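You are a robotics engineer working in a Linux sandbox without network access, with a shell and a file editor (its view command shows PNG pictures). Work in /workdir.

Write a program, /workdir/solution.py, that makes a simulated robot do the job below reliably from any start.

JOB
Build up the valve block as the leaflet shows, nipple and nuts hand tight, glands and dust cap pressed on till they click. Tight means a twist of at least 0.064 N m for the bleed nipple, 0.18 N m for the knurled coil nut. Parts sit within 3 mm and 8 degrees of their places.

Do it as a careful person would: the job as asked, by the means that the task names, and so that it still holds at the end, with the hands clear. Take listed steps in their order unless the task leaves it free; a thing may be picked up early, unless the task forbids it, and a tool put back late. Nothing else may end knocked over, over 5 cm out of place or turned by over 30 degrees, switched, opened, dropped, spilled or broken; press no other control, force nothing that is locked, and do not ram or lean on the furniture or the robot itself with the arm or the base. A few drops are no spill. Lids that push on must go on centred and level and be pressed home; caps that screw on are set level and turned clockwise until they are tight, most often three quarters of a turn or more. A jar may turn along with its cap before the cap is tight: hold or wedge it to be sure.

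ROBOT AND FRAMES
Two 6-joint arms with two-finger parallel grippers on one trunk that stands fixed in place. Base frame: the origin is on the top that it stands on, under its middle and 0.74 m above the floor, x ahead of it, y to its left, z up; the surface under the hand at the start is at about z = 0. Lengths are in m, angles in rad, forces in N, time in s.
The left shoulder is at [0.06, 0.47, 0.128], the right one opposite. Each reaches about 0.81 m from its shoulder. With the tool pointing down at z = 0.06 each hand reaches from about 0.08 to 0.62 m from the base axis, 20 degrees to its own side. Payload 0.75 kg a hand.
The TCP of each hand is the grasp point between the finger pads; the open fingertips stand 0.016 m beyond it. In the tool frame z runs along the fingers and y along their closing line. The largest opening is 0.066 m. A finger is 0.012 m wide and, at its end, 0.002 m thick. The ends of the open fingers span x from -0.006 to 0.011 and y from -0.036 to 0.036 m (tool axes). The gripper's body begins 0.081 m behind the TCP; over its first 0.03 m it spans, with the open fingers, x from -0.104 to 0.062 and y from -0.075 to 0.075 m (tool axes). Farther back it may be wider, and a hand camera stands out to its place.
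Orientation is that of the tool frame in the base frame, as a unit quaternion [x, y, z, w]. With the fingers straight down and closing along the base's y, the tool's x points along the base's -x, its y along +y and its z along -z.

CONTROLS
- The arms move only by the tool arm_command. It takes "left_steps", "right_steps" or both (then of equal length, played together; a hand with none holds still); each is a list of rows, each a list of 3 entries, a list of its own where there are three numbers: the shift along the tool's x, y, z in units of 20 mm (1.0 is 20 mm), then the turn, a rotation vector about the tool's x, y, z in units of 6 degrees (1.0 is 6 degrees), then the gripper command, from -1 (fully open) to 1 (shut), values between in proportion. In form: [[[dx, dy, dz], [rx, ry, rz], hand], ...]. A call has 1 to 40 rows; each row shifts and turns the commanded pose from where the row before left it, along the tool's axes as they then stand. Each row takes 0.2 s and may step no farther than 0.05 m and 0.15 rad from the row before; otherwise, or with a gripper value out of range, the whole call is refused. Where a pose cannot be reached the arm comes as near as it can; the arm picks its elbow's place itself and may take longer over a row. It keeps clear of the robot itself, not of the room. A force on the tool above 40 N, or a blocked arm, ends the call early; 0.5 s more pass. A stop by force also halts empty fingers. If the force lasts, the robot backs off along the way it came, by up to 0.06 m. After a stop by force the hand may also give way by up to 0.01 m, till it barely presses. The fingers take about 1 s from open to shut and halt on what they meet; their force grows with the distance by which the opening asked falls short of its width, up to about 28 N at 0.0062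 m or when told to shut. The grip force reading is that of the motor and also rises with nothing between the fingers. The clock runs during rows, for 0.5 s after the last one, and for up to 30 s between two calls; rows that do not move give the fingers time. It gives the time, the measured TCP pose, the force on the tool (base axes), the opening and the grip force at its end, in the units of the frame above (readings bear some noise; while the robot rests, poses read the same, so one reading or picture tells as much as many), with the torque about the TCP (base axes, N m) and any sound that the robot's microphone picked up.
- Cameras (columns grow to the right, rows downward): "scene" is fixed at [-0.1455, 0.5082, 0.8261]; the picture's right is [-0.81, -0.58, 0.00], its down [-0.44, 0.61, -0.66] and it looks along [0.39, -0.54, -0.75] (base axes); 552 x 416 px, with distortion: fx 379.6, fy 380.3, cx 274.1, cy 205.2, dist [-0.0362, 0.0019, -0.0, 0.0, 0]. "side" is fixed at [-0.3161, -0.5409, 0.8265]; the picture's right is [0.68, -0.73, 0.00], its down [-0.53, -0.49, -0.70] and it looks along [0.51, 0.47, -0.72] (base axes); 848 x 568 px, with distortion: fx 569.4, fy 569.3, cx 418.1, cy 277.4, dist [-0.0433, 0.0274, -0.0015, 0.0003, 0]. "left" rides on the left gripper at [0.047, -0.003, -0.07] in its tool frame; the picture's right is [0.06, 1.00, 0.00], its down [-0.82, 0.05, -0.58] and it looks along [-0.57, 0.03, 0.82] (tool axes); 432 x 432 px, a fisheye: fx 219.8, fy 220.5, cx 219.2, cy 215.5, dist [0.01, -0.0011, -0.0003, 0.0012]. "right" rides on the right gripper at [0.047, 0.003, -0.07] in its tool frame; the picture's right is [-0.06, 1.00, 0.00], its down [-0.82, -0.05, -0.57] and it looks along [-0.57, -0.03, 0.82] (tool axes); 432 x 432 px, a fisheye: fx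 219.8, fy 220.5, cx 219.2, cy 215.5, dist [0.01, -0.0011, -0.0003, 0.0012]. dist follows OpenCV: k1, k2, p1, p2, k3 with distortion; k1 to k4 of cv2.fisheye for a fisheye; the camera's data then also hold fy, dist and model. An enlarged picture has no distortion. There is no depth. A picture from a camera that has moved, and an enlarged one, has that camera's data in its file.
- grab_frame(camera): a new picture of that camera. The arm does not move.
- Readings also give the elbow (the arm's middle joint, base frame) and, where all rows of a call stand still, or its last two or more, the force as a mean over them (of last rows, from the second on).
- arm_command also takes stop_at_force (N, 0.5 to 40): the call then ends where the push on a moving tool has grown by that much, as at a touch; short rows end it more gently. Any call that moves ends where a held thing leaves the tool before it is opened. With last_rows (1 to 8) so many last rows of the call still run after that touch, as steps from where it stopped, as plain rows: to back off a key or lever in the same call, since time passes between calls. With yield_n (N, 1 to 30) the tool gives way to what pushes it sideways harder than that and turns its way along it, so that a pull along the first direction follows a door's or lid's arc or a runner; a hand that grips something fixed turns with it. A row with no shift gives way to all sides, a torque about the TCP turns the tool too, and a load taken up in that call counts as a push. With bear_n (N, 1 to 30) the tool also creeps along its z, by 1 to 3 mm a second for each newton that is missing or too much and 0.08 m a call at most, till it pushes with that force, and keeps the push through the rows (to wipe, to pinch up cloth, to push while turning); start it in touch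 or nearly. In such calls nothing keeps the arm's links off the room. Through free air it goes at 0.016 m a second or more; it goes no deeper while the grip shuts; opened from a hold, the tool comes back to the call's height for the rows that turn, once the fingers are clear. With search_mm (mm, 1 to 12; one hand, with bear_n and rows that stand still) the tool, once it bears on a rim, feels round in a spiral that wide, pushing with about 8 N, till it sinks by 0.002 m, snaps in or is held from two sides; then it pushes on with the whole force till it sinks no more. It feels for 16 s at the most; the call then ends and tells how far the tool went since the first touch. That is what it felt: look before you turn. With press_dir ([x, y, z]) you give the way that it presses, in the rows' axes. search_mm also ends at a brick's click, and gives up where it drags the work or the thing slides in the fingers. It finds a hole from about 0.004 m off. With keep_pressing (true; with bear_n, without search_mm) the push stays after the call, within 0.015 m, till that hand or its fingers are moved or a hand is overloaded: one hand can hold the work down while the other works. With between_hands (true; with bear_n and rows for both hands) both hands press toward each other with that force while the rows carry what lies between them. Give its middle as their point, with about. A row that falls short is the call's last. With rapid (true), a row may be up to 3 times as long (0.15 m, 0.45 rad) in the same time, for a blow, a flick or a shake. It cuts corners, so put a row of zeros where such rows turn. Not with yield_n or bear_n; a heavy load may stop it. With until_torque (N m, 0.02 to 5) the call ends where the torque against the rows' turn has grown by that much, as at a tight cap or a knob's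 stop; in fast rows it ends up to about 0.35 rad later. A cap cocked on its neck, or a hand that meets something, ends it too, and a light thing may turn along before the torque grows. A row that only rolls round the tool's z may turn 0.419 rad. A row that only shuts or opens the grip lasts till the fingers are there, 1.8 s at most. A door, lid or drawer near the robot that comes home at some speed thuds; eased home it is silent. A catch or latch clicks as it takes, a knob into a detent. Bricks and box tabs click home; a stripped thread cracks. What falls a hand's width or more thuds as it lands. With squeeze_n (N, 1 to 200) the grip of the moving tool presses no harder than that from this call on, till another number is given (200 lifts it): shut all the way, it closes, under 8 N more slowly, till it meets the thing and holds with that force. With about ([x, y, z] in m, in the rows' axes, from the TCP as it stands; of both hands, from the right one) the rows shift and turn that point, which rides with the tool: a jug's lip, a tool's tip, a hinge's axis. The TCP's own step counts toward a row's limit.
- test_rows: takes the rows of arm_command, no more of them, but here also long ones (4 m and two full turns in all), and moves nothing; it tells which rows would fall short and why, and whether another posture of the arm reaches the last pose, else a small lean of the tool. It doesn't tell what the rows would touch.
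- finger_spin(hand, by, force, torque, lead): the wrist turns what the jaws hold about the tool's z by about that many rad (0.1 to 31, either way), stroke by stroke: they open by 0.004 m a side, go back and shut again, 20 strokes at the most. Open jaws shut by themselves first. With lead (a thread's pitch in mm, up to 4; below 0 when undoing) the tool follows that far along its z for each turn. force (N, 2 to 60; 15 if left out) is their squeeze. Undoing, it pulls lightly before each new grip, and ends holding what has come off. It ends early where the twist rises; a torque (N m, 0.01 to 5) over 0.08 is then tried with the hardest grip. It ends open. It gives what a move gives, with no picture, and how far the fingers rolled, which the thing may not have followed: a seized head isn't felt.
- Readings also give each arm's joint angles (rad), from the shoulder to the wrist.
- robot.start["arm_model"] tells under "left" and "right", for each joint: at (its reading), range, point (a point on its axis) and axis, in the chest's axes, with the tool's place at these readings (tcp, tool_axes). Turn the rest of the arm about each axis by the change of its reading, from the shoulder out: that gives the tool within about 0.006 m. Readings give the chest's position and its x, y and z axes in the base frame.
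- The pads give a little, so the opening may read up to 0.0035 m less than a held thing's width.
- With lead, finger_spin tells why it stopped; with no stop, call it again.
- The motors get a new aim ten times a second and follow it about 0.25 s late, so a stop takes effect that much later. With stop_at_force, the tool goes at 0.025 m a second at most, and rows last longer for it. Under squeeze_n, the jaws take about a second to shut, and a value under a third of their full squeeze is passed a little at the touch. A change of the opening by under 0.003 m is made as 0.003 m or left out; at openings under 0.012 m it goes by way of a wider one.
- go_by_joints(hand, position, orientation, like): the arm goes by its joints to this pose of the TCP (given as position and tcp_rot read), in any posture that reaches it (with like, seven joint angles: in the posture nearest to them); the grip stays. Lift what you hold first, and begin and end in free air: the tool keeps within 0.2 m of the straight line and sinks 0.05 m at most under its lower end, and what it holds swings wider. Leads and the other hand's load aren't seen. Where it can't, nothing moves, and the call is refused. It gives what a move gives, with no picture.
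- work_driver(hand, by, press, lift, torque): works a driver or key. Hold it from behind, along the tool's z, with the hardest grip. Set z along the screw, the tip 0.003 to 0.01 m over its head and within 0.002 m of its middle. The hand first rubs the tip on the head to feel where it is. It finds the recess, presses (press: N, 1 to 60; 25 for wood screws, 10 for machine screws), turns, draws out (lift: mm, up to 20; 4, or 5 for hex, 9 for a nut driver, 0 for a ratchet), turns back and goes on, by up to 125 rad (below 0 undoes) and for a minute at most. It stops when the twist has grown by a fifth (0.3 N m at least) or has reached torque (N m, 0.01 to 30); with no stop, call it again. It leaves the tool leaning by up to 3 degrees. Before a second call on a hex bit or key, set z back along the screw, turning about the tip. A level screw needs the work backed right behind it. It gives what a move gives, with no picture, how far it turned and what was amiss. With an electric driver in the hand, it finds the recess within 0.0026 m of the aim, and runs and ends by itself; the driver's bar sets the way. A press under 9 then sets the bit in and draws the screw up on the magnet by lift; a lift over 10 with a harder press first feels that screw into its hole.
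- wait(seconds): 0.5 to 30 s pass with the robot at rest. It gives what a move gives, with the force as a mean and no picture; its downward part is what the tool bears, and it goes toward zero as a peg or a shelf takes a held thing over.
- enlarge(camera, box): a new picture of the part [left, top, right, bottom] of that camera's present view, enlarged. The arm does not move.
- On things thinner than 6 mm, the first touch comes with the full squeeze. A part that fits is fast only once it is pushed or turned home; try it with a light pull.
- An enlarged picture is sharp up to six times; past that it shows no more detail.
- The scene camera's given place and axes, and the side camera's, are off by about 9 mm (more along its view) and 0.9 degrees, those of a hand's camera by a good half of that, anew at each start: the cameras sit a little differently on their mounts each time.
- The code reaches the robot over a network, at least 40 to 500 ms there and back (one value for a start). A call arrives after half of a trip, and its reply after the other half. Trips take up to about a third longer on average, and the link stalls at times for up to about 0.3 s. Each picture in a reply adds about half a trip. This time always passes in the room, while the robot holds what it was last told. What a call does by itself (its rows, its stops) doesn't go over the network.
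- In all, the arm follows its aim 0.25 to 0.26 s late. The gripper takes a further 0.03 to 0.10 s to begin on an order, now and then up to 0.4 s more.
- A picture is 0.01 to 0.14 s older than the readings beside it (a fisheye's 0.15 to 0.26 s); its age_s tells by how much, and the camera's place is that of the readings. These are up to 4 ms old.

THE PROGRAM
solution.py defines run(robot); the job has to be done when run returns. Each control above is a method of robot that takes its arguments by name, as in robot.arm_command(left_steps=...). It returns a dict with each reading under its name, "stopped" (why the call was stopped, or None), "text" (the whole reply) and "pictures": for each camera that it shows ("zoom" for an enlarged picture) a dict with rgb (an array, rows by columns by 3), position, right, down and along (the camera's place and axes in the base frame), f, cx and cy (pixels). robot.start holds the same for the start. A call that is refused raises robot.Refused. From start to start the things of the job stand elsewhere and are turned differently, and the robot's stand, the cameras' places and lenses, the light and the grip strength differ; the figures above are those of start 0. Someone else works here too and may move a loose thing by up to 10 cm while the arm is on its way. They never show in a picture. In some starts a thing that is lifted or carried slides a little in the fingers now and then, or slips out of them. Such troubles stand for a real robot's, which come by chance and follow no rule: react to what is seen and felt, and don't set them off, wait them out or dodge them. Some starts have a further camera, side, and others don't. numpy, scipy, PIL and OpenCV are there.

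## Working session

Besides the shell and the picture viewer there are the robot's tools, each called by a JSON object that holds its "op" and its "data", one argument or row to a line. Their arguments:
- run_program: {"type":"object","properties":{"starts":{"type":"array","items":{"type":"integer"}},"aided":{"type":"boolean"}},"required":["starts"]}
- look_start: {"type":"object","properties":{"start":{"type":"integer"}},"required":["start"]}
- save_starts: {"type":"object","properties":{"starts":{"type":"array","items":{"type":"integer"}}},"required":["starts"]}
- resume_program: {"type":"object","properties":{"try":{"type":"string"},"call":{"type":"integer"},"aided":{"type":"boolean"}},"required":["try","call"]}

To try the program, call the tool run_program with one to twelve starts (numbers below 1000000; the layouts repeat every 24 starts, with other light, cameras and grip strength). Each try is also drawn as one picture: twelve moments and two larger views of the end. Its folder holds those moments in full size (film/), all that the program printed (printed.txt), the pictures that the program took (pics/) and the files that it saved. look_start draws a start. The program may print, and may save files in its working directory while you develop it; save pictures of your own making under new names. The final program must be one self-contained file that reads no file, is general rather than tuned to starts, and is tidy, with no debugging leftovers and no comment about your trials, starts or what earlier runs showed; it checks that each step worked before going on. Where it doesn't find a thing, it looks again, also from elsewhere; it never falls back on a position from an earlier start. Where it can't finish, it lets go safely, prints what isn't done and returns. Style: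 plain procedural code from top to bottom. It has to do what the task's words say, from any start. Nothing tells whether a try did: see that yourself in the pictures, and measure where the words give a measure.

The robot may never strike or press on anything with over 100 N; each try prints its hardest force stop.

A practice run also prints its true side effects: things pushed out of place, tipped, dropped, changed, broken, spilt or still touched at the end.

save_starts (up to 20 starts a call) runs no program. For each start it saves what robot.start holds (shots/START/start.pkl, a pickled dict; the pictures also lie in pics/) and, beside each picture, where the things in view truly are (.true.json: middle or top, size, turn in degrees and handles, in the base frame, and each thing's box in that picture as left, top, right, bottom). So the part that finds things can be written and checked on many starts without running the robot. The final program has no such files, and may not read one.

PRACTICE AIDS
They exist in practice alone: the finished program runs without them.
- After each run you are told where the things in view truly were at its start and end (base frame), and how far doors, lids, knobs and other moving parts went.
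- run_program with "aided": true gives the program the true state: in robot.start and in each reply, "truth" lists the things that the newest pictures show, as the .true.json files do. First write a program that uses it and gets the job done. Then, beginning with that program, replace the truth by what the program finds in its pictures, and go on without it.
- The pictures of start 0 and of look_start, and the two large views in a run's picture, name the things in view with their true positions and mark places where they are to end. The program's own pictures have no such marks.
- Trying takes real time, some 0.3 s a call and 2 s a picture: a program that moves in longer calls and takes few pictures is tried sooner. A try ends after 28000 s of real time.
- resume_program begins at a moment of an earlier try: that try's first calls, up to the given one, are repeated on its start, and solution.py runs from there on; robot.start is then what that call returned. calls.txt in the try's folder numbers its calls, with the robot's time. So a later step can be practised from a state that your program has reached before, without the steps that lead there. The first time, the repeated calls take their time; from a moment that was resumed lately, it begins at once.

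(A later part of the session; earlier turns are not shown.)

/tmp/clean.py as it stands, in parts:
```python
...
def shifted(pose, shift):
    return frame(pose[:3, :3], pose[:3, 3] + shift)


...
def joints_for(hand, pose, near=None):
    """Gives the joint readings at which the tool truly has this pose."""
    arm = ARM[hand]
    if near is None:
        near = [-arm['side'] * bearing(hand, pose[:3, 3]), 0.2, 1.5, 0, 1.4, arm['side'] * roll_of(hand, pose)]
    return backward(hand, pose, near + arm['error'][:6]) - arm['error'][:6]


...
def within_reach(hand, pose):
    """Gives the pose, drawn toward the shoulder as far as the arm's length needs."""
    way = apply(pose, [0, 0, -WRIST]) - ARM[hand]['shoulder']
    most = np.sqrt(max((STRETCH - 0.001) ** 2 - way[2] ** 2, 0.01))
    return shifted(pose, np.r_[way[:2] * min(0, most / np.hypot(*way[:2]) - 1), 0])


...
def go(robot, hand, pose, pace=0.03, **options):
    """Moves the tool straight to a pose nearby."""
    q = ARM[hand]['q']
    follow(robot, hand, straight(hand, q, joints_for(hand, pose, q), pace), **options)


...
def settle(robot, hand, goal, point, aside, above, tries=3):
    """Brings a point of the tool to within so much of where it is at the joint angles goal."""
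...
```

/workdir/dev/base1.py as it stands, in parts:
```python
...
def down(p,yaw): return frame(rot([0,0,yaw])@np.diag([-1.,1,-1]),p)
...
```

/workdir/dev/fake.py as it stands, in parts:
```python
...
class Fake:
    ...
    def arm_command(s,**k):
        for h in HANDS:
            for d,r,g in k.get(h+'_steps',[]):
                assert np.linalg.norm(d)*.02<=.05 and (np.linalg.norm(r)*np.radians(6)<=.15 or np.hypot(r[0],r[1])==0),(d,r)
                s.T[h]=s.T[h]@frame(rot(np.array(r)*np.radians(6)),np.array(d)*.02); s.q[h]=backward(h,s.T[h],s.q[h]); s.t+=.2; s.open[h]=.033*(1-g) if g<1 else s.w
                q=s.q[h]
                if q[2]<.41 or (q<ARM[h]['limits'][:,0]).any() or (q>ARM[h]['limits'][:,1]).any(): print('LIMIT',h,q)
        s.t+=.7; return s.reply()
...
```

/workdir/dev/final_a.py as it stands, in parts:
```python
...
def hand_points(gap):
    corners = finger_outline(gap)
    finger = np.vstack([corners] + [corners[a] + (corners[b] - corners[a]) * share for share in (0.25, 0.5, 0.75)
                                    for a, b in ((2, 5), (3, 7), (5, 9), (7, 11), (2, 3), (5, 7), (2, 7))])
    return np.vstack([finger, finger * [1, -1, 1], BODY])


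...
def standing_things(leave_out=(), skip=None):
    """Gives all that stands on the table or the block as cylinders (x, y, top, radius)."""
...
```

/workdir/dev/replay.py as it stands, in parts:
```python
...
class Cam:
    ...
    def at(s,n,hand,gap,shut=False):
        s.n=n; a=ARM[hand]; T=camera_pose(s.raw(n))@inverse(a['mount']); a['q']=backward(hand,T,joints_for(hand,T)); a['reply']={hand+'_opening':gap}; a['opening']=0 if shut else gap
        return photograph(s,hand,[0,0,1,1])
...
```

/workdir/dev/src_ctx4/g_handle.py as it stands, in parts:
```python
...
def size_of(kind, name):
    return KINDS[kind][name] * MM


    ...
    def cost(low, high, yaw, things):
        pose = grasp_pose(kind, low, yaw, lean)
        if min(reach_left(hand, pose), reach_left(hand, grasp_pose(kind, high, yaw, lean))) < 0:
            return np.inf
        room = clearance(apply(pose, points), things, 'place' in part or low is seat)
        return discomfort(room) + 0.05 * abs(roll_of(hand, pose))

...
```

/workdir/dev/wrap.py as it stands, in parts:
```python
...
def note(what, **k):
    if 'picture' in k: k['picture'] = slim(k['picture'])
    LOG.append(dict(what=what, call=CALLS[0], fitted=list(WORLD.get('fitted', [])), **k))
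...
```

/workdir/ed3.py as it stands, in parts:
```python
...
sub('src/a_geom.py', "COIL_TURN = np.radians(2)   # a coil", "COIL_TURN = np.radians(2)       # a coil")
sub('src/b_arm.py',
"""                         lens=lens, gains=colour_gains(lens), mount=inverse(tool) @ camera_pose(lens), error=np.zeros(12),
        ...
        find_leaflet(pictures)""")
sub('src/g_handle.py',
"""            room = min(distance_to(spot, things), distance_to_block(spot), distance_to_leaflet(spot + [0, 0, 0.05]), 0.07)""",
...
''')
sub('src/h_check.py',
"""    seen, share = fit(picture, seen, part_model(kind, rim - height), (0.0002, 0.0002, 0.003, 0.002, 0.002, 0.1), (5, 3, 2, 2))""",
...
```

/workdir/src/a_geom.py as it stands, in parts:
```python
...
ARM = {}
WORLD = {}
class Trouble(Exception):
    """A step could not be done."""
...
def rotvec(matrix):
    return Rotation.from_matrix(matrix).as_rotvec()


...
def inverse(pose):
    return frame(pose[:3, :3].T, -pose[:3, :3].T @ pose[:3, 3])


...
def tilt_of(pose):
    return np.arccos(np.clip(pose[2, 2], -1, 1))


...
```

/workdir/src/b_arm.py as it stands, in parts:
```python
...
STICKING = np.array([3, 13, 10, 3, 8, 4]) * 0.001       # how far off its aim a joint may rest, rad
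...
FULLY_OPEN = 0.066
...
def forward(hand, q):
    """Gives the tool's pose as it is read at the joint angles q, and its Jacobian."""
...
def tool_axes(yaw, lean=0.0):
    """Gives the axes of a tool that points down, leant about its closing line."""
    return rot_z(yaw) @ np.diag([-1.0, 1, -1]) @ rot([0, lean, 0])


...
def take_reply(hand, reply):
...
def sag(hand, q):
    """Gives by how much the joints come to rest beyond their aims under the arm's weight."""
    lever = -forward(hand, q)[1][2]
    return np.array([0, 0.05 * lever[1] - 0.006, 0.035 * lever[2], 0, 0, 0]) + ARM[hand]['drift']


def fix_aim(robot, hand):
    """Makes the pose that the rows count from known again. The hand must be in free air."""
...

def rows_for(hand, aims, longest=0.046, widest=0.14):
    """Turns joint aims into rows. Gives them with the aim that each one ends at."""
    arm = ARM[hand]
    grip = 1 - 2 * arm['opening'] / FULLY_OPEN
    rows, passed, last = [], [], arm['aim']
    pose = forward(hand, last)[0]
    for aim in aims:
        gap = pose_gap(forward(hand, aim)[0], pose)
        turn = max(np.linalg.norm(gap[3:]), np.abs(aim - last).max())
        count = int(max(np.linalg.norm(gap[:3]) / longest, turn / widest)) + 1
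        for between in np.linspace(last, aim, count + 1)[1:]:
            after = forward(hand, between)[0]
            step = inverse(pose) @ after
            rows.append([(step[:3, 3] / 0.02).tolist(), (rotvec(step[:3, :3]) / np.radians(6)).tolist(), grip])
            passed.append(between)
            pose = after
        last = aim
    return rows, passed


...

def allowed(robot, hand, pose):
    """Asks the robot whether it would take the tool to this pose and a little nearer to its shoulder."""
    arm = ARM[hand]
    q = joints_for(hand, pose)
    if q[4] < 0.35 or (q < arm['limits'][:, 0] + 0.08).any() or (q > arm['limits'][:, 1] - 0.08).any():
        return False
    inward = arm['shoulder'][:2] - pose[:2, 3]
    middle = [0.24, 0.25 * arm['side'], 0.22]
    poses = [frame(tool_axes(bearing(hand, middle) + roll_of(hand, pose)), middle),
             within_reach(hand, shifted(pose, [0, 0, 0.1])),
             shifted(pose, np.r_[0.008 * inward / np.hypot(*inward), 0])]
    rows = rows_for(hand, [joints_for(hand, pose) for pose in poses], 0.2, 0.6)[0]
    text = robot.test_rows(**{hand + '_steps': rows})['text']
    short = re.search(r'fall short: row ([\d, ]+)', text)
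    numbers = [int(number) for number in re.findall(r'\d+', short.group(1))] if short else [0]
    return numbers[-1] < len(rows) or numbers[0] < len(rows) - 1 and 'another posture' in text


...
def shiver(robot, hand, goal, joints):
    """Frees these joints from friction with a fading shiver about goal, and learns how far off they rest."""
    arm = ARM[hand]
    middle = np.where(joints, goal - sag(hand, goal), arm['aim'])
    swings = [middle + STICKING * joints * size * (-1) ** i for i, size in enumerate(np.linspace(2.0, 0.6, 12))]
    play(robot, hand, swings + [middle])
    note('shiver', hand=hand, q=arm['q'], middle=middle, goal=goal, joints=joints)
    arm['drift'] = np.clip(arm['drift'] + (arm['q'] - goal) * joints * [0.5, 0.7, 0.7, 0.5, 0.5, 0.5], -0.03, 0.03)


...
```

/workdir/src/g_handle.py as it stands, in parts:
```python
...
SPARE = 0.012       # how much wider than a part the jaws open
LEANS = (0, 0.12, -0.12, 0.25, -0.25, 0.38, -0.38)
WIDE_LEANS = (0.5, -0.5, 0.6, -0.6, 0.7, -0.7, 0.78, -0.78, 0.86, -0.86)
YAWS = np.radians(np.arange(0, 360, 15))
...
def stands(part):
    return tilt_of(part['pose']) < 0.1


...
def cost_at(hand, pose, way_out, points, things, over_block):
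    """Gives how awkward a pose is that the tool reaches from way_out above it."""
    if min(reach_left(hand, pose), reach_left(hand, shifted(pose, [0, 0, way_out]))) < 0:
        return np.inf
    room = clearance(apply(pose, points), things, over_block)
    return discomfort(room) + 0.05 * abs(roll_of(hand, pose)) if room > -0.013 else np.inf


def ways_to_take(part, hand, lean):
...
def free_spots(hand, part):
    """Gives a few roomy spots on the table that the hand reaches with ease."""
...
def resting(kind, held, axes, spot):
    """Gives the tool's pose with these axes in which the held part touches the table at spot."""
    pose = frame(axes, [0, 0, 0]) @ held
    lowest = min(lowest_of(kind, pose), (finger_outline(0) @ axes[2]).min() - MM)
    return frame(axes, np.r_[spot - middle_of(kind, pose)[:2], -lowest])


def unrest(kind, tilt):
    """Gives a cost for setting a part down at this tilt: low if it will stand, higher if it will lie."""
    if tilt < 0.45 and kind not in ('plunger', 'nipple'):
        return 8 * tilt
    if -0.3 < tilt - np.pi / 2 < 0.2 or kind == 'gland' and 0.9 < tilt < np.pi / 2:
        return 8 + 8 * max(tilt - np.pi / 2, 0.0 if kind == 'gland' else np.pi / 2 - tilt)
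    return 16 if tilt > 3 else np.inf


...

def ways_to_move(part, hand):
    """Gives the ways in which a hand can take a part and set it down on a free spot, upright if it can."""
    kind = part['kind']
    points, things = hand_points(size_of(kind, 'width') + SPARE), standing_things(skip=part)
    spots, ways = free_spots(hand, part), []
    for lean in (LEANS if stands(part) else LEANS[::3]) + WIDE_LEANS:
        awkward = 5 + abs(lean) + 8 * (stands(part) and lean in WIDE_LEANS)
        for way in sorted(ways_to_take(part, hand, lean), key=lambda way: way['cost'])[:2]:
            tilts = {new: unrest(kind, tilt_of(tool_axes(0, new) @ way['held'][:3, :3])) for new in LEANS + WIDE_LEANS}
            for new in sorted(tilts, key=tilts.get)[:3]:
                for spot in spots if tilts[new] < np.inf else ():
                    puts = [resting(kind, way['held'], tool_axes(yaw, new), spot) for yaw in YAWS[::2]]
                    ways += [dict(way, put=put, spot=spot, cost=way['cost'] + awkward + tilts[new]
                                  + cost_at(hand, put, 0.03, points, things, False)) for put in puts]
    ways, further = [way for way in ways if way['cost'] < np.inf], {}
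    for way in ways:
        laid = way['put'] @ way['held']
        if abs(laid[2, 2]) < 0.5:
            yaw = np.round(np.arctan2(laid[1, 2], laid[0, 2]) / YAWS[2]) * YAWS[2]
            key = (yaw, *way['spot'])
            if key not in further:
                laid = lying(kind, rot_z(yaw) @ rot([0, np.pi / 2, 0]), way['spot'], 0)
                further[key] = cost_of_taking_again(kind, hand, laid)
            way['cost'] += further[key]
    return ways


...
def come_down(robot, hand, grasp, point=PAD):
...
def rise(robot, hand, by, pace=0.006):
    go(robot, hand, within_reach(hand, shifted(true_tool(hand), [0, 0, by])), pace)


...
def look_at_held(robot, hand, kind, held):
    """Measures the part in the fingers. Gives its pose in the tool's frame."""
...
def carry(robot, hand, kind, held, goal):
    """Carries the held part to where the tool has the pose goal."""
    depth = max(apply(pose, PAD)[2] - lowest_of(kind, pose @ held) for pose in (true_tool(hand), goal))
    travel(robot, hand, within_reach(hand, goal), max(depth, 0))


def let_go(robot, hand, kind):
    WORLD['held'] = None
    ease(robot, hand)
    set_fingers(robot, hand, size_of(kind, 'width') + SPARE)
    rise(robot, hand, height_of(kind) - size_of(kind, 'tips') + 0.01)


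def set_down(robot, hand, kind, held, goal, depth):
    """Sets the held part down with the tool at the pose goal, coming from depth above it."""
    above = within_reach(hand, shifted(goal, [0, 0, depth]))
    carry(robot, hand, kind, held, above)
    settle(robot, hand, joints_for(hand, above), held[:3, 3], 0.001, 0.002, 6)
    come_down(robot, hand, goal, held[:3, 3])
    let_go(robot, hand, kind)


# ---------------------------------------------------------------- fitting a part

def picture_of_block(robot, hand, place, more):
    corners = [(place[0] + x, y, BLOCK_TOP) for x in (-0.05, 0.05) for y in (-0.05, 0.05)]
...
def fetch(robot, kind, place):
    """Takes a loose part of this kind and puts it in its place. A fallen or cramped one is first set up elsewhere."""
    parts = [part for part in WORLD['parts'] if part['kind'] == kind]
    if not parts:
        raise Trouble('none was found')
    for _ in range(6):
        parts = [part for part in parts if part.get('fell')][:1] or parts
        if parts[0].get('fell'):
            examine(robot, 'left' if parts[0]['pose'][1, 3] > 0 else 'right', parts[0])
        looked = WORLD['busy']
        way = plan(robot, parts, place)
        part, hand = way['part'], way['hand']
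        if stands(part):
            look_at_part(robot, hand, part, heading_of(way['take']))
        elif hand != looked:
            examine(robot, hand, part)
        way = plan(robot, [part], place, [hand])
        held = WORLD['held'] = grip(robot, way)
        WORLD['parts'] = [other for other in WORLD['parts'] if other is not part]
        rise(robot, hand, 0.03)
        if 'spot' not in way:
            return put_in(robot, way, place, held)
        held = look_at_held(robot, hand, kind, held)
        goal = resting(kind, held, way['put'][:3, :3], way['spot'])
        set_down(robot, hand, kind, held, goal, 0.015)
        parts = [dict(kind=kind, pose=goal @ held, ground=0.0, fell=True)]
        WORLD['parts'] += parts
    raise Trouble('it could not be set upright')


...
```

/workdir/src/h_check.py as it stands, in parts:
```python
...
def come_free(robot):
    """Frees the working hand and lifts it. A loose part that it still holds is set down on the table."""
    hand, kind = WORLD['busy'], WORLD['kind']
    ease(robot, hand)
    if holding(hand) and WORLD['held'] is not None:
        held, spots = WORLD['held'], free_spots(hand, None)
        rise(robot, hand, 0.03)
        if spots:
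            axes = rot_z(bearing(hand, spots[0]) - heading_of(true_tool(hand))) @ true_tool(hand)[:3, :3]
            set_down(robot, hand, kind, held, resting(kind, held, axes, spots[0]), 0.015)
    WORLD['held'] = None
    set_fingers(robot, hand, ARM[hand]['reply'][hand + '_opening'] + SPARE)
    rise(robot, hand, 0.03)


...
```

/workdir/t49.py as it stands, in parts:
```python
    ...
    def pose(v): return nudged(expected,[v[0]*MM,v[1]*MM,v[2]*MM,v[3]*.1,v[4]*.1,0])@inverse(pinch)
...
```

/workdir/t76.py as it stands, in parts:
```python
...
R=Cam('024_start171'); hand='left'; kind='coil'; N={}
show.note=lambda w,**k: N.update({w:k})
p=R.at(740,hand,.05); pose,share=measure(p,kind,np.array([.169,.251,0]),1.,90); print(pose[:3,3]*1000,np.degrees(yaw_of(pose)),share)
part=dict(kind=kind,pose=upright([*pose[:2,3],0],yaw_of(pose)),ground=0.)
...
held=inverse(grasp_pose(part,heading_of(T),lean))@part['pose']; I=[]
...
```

```bash
cd /workdir; cat > ed4.py <<'EOF'
from dev.sub import *
cut('src/b_arm.py','def rows_for(','def allowed(','''def steps_between(hand, start, end, longest, widest):
    """Cuts a move of the joints into the fewest equal parts that rows can make. Gives their ends and their steps."""
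    count = int(np.abs(end - start).max() / widest)
    while True:
        count += 1
        ends = np.linspace(start, end, count + 1)
        poses = [forward(hand, q)[0] for q in ends]
        steps = [inverse(a) @ b for a, b in zip(poses, poses[1:])]
        if all(np.linalg.norm(s[:3, 3]) < longest and np.linalg.norm(rotvec(s[:3, :3])) < widest for s in steps):
            return ends[1:], steps


def rows_for(hand, aims, longest=0.046, widest=0.14):
    """Turns joint aims into rows. Gives them with the aim that each one ends at."""
    grip = 1 - 2 * ARM[hand]['opening'] / FULLY_OPEN
    rows, passed = [], []
    for last, aim in zip([ARM[hand]['aim'], *aims], aims):
        ends, steps = steps_between(hand, last, aim, longest, widest)
        rows += [[(s[:3, 3] / 0.02).tolist(), (rotvec(s[:3, :3]) / np.radians(6)).tolist(), grip] for s in steps]
        passed += list(ends)
    return rows, passed


def play(robot, hand, aims, opening=None, **options):
    """Sends joint aims as rows. Tells whether the robot has let the arm go all the way."""
    arm = ARM[hand]
    if opening is not None:
        arm['opening'] = float(np.clip(opening, 0, FULLY_OPEN))
    rows, passed = rows_for(hand, aims)
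    for first in range(0, len(rows), 40):
        reply = robot.arm_command(**{hand + '_steps': rows[first:first + 40]}, **options)
        take_reply(hand, reply)
        WORLD['clicked'] |= bool(re.search('heard:.*(snap|click)', reply['text']))
        arm['aim'] = passed[first:first + 40][-1]
        if reply['stopped'] or 'out of reach' in reply['text']:
            arm['aim'], arm['unsure'] = arm['q'] - sag(hand, arm['q']), True
            if reply['stopped']:
                raise Trouble(reply['stopped'])
            fix_aim(robot, hand)
            return False
    return True


''')
sub('src/b_arm.py','''    play(robot, hand, swings + [middle])
    note('shiver', hand=hand, q=arm['q'], middle=middle, goal=goal, joints=joints)
    arm['drift'] = np.clip(arm['drift'] + (arm['q'] - goal) * joints * [0.5, 0.7, 0.7, 0.5, 0.5, 0.5], -0.03, 0.03)
''','''    if play(robot, hand, swings + [middle]):
        off = (arm['q'] - goal) * joints
        note('shiver', hand=hand, q=arm['q'], middle=middle, goal=goal, joints=joints)
        arm['drift'] = np.clip(arm['drift'] + off * [0.5, 0.7, 0.7, 0.5, 0.5, 0.5], -2 * STICKING, 2 * STICKING)
''')
cut('src/g_handle.py','def ways_to_move(','    ways, further =','''def ways_to_set_down(kind, hand, held, spots, things):
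    """Gives the tool's poses in which a held part rests on one of these spots, and their cost."""
    points = hand_points(size_of(kind, 'width') + SPARE)
    tilts = {lean: unrest(kind, tilt_of(tool_axes(0, lean) @ held[:3, :3])) for lean in LEANS + WIDE_LEANS}
    puts = [(lean, spot, resting(kind, held, tool_axes(yaw, lean), spot))
            for lean in sorted(tilts, key=tilts.get)[:3] if tilts[lean] < np.inf for spot in spots for yaw in YAWS[::2]]
    return [dict(put=put, spot=spot, cost=tilts[lean] + cost_at(hand, put, 0.03, points, things, False))
            for lean, spot, put in puts]


def ways_to_move(part, hand):
    """Gives the ways in which a hand can take a part and set it down on a free spot, upright if it can."""
    kind, things = part['kind'], standing_things(skip=part)
    spots, ways = free_spots(hand, part), []
    for lean in (LEANS if stands(part) else LEANS[::3]) + WIDE_LEANS:
        awkward = 5 + abs(lean) + 8 * (stands(part) and lean in WIDE_LEANS)
        for way in sorted(ways_to_take(part, hand, lean), key=lambda way: way['cost'])[:2]:
            ways += [{**way, **put, 'cost': way['cost'] + awkward + put['cost']}
                     for put in ways_to_set_down(kind, hand, way['held'], spots, things)]
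''')
EOF
python3 ed4.py; sed -i 's/^show.note=lambda w,\*\*k: N.update({w:k})/show.LOG=[]; show.note=lambda w,**k: (N.update({w:k}),show.LOG.append(k))/' t76.py; python3 t76.py
```

```text
[178.3 246.1  -0.2] 66.94677912892978 0.8712121212121212
tool [175.4 244.8  65.1] -163.2034848764235 [ 0. -0. -1.]
lean 0
749 held [ 2.9  0.3 50. ] axis [-0.007, 0.009, -1.0] share 0.56 foot [ -1.6   1.5 106.3] tilt 0.6 q [1.48, 0.33, 1.36, -0.01, 1.47, -0.94]
     block 0.94 [-0.  -0.3  0. ]
764 held [ 7.4  1.  48.9] axis [-0.139, -0.008, -0.99] share 0.62 foot [  2.7   0.9 109.8] tilt 9.3 q [1.5, 0.34, 1.35, -0.03, 1.49, -0.92]
     block 0.95 [ 0.1 -0.1 -0. ]
779 held [ 7.   0.3 48.2] axis [-0.127, 0.011, -0.992] share 0.62 foot [  4.6  -2.  114.9] tilt 8.3 q [1.49, 0.32, 1.35, -0.03, 1.49, -0.93]
     block 0.98 [-0.3 -0.1 -0.1]
795 held [ 5.8  0.1 48.3] axis [-0.093, 0.015, -0.996] share 0.63 foot [ -1.8   0.8 110.3] tilt 12.4 q [1.54, 0.41, 1.25, -0.11, 1.59, -0.88]
     block 1.00 [-0.3 -0.3  0.1]
810 held [ 5.3  0.2 48.4] axis [-0.078, 0.013, -0.997] share 0.56 foot [ -1.6  -1.1 113.9] tilt 12.3 q [1.54, 0.41, 1.24, -0.12, 1.6, -0.87]
     block 1.00 [-0.2 -0.2 -0.2]
825 held [ 4.8  0.3 48.4] axis [-0.066, 0.01, -0.998] share 0.59 foot [  0.3  -0.6 113.7] tilt 12.4 q [1.54, 0.41, 1.23, -0.12, 1.62, -0.87]
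     block 1.00 [-0.3 -0.5  0.1]
```

View /workdir/v/a.png

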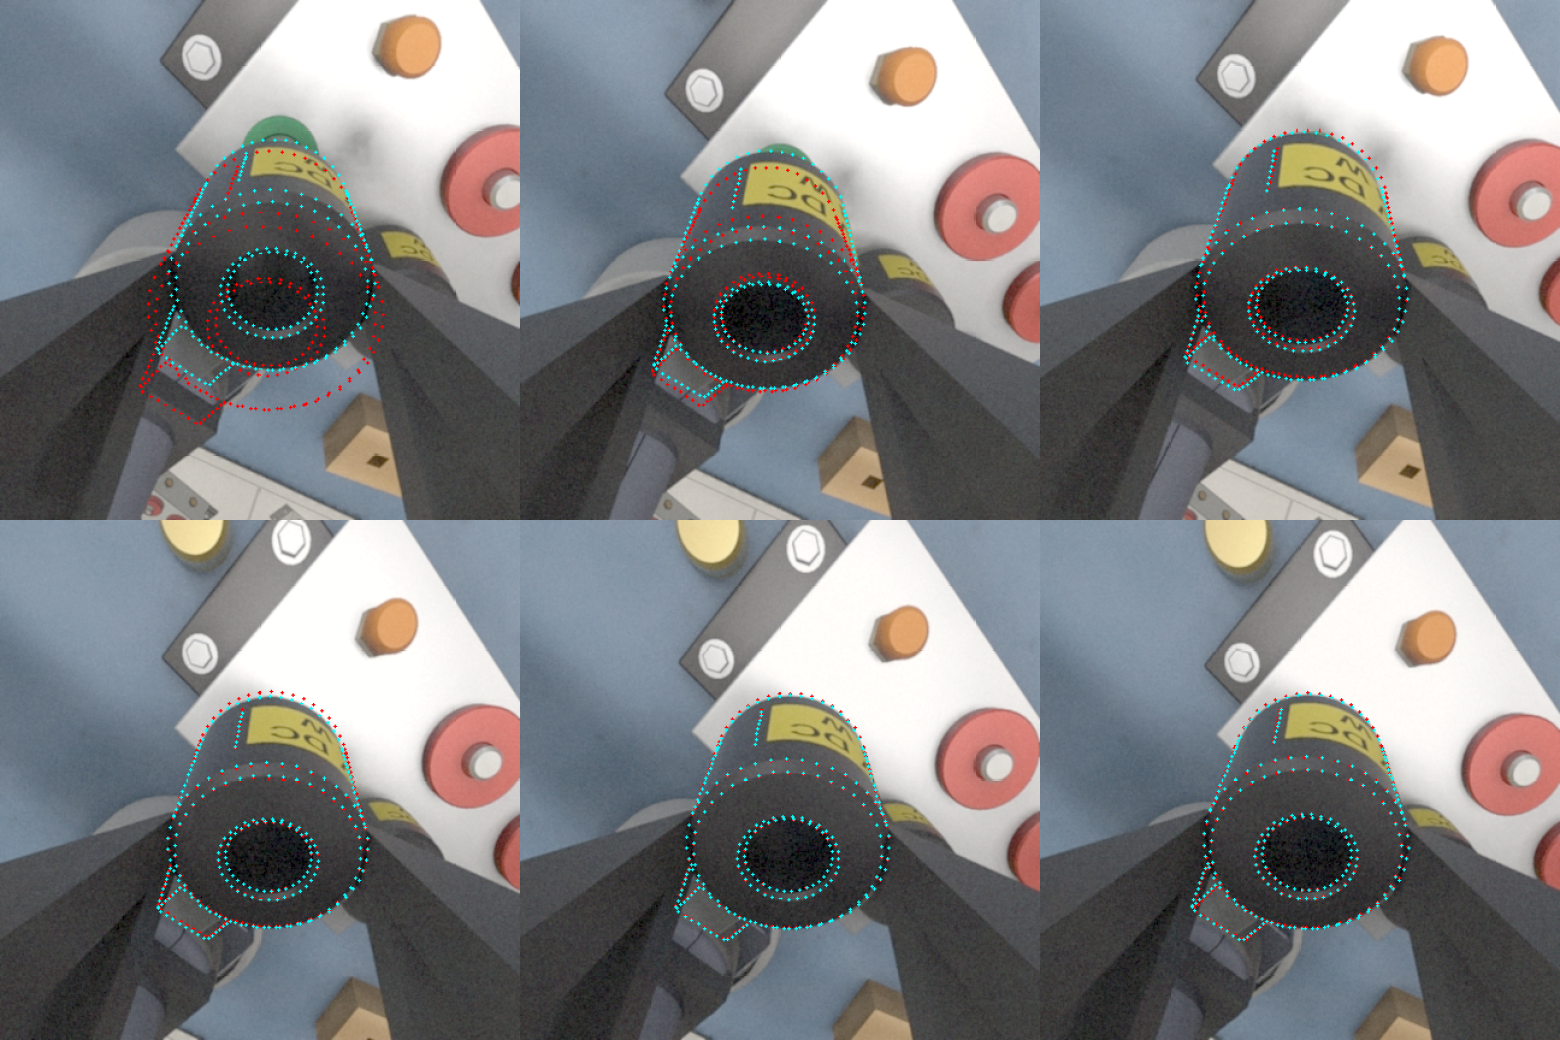

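```bash
cd /workdir; cat > ed5.py <<'EOF'
from dev.sub import *
cut('src/g_handle.py','def set_down(','\n\n# ---------------------------------------------------------------- fitting a part','''def set_down(robot, hand, kind, held, way):
    """Carries the held part to a free spot, measures it once more and sets it down. Gives its pose."""
    carry(robot, hand, kind, held, shifted(way['put'], [0, 0, 0.025]))
    held = look_at_held(robot, hand, kind, held)
    goal = resting(kind, held, way['put'][:3, :3], way['spot'])
    above = within_reach(hand, shifted(goal, [0, 0, 0.015]))
    go(robot, hand, above, 0.005)
    settle(robot, hand, joints_for(hand, above), held[:3, 3], 0.001, 0.002, 4)
    come_down(robot, hand, goal, held[:3, 3])
    let_go(robot, hand, kind)
    WORLD['lost'] = np.r_[way['spot'], 0]
    return goal @ held
''')
sub('src/g_handle.py','''        held = look_at_held(robot, hand, kind, held)
        goal = resting(kind, held, way['put'][:3, :3], way['spot'])
        set_down(robot, hand, kind, held, goal, 0.015)
        parts = [dict(kind=kind, pose=goal @ held, ground=0.0, fell=True)]
''','''        parts = [dict(kind=kind, pose=set_down(robot, hand, kind, held, way), ground=0.0, fell=True)]
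''','''    return 16 if tilt > 3 else np.inf
''','''    return 16 if tilt > 3 else 40 + abs(tilt - np.pi / 2)
''','''low if it will stand, higher if it will lie."""''','''low if it will stand, higher if it will lie or topple."""''',
'''            for lean in sorted(tilts, key=tilts.get)[:3] if tilts[lean] < np.inf for spot in spots for yaw in YAWS[::2]]
    return [dict(put=put, spot=spot, cost=tilts[lean] + cost_at(hand, put, 0.03, points, things, False))
            for lean, spot, put in puts]
''','''            for lean in sorted(tilts, key=tilts.get)[:3] for spot in spots for yaw in YAWS[::2]]
    ways = [dict(put=put, spot=spot, cost=tilts[lean] + cost_at(hand, put, 0.03, points, things, False))
            for lean, spot, put in puts]
    return sorted([way for way in ways if way['cost'] < np.inf], key=lambda way: way['cost'])
''','''    ways, further = [way for way in ways if way['cost'] < np.inf], {}
''','''    further = {}
''')
cut('src/h_check.py',"        held, spots = WORLD['held']","    WORLD['held'] = None",'''        rise(robot, hand, 0.03)
        for way in ways_to_set_down(kind, hand, WORLD['held'], free_spots(hand, None), standing_things())[:20]:
            if allowed(robot, hand, way['put']):
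                set_down(robot, hand, kind, WORLD['held'], way)
                break
''')
EOF
python3 ed5.py; python3 dev/final.py /tmp/clean.py; python3 t75.py | grep moves; cat dev/rec.py; cat dev/pic.py
```

```text
2189 lines
   moves 2221 6.150218508955871 1s
   moves 611 14.657491563474403 1s
   moves 1155 16.154911887241983 1s
   moves 1283 25.897683943763823 1s
   moves 0 99 0s
import sys
from show import *
run=sys.argv[1]; want=sys.argv[2:]
D=load(run); cur=None; lastT=None
KS=list(KINDS)
for l in D['log']:
    w=l['what']
    k=l.get('kind')
    if w in('plan','look','there','rest','trouble','seen','stray','candidate','found','grip','held'):
        if w=='found':
            print(l['call'],'FOUND',[(p['kind'],(p['pose'][:3,3]*1000).round().astype(int).tolist(),'fell'*bool(p.get('fell'))) for p in l['parts'] if p['kind'] in want])
            print('    truth',[(t['kind'],(np.array(t['centre'])*1000).round().astype(int).tolist(),t.get('tilt')) for t in truths(D,l['call']-30,l['call']) if t['kind'] in want])
            continue
        if k not in want: continue
        if w=='plan': print(l['call'],'plan',k,l['hand'],'move' if 'spot' in l else 'fit','cost %.1f'%l['cost'],'lean %.2f'%np.arccos(-l['take'][2,2]),'take',(l['take'][:3,3]*1000).round())
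        elif w=='look': print(l['call'],'look',k,(l['foot']*1000).round(),(l['pose'][:3,3]*1000).round(),'%.2f'%l['share'])
        elif w=='there': print(l['call'],'there',l['shift']*1000,'%.2f'%l['bare'])
        elif w=='rest': print(l['call'],'rest',k,(middle_of(k,l['pose'])*1000).round(),'tilt %.0f'%np.degrees(tilt_of(l['pose'])),'c %.2f e %.2f'%(l['colours'],l['edges']),'T',[((np.array(t['centre'])*1000).round().astype(int).tolist(),t.get('tilt')) for t in truths(D,l['call']-8,l['call']) if t['kind']==k and np.linalg.norm(t['centre'][:2]-l['pose'][:2,3])<.06])
        elif w=='trouble': print(l['call'],'TROUBLE',k,l['why'])
        elif w=='seen': print(l['call'],'seen',k,'share %.2f colour %.2f match %.2f'%(l['share'],l['colour'],l['match']),'z %.1f yaw %.0f'%(l['local'][2,3]*1000,np.degrees(yaw_of(l['local']))))
        elif w=='stray': print(l['call'],'stray',k,(l['spot']*1000).round(),'%.2f'%l['match'])
        elif w=='candidate' : print(l['call'],'cand',k,(l['foot']*1000).round(),'%.2f %.2f'%(l['match'],l['share']))
        elif w=='grip': print(l['call'],'grip %.1f'%(l['width']*1000))
        elif w=='held': print(l['call'],'held %.2f'%l['share'],(l['change'][:3,3]*1000),np.degrees(rotvec(l['change'][:3,:3])))
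    if w=='state' and l['tag'] in want+['failed']: print(l['call'],'---',l['tag'])
"""python3 pic.py RUN what a b [size] : montage of logged pictures with overlays"""
import sys
from show import *
from mont import mont
run,what,a,b=sys.argv[1],sys.argv[2].split(','),int(sys.argv[3]),int(sys.argv[4]); D=load(run); state_at(D,b); ims=[]
for l in D['log']:
    if l['what'] in what and a<=l['call']<=b and 'picture' in l:
        p=full(D,l); im=p['rgb'][...,::-1].copy()
        if 'pose' in l and 'kind' in l:
            seen=inverse(p['pose'])@l['pose']; pts=part_model(l['kind'])(inverse(seen)[:3,3])[0]
            for u,v in project(p,apply(seen,pts)): cv2.circle(im,(int(u),int(v)),1,(0,0,255),-1)
        cv2.putText(im,'%d %s'%(l['call'],l['what']),(5,25),0,.8,(0,255,255),2); ims.append(im)
mont(ims,min(len(ims),int(sys.argv[6]) if len(sys.argv)>6 else 4),int(sys.argv[5]) if len(sys.argv)>5 else 400,'/workdir/v/a.png')
```

```bash
cd /workdir && ls && wc -l src/*.py && cat mk.sh && cat dev/exp6.py
```

```text
__pycache__
after.pkl
dev
ed1.py
ed2.py
ed3.py
ed4.py
ed5.py
fallen.pkl
held.pkl
held2.pkl
mk.sh
pics
reach.pkl
rest.pkl
runs
shots
solution.py
src
start0
surveys.pkl
t1.py
t10.py
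t11.py
t12.py
t13.py
t14.py
t15.py
t16.py
t17.py
t18.py
t19.py
t2.py
t20.py
t21.py
t22.py
t23.py
t24.py
t25.py
t26.py
t27.py
t28.py
t29.py
t3.py
t30.py
t31.py
t32.py
t33.py
t34.py
t35.py
t36.py
t37.py
t38.py
t39.py
t4.py
t40.py
t41.py
t42.py
t43.py
t44.py
t45.py
t46.py
t47.py
t48.py
t49.py
t5.py
t50.py
t51.py
t52.py
t53.py
t54.py
t55.py
t56.py
t57.py
t58.py
t59.py
t6.py
t60.py
t61.py
t62.py
t63.py
t64.py
t65.py
t66.py
t67.py
t68.py
t69.py
t7.py
t70.py
t71.py
t72.py
t73.py
t74.py
t75.py
t76.py
t77.py
t78.py
t79.py
t8.py
t80.py
t81.py
t82.py
t83.py
t9.py
v
   140 src/a_geom.py
   330 src/b_arm.py
   322 src/c_vision.py
   160 src/d_room.py
    98 src/e_block.py
   170 src/f_parts.py
   206 src/f_rest.py
   599 src/g_handle.py
   197 src/h_check.py
  2222 total
#!/bin/bash
cd /workdir; cat src/*.py dev/wrap.py dev/$1.py > solution.py; python3 -m py_compile solution.py
_run=run
def run(robot):
    robot=Spy(robot)
    try: _run(robot)
    except Exception: print(traceback.format_exc()[-500:])
    finally: dump(robot)
    for l in LOG:
        if l['what']=='fatal' and 'Trouble:' not in l['text']: print(l['text'][-500:])
```

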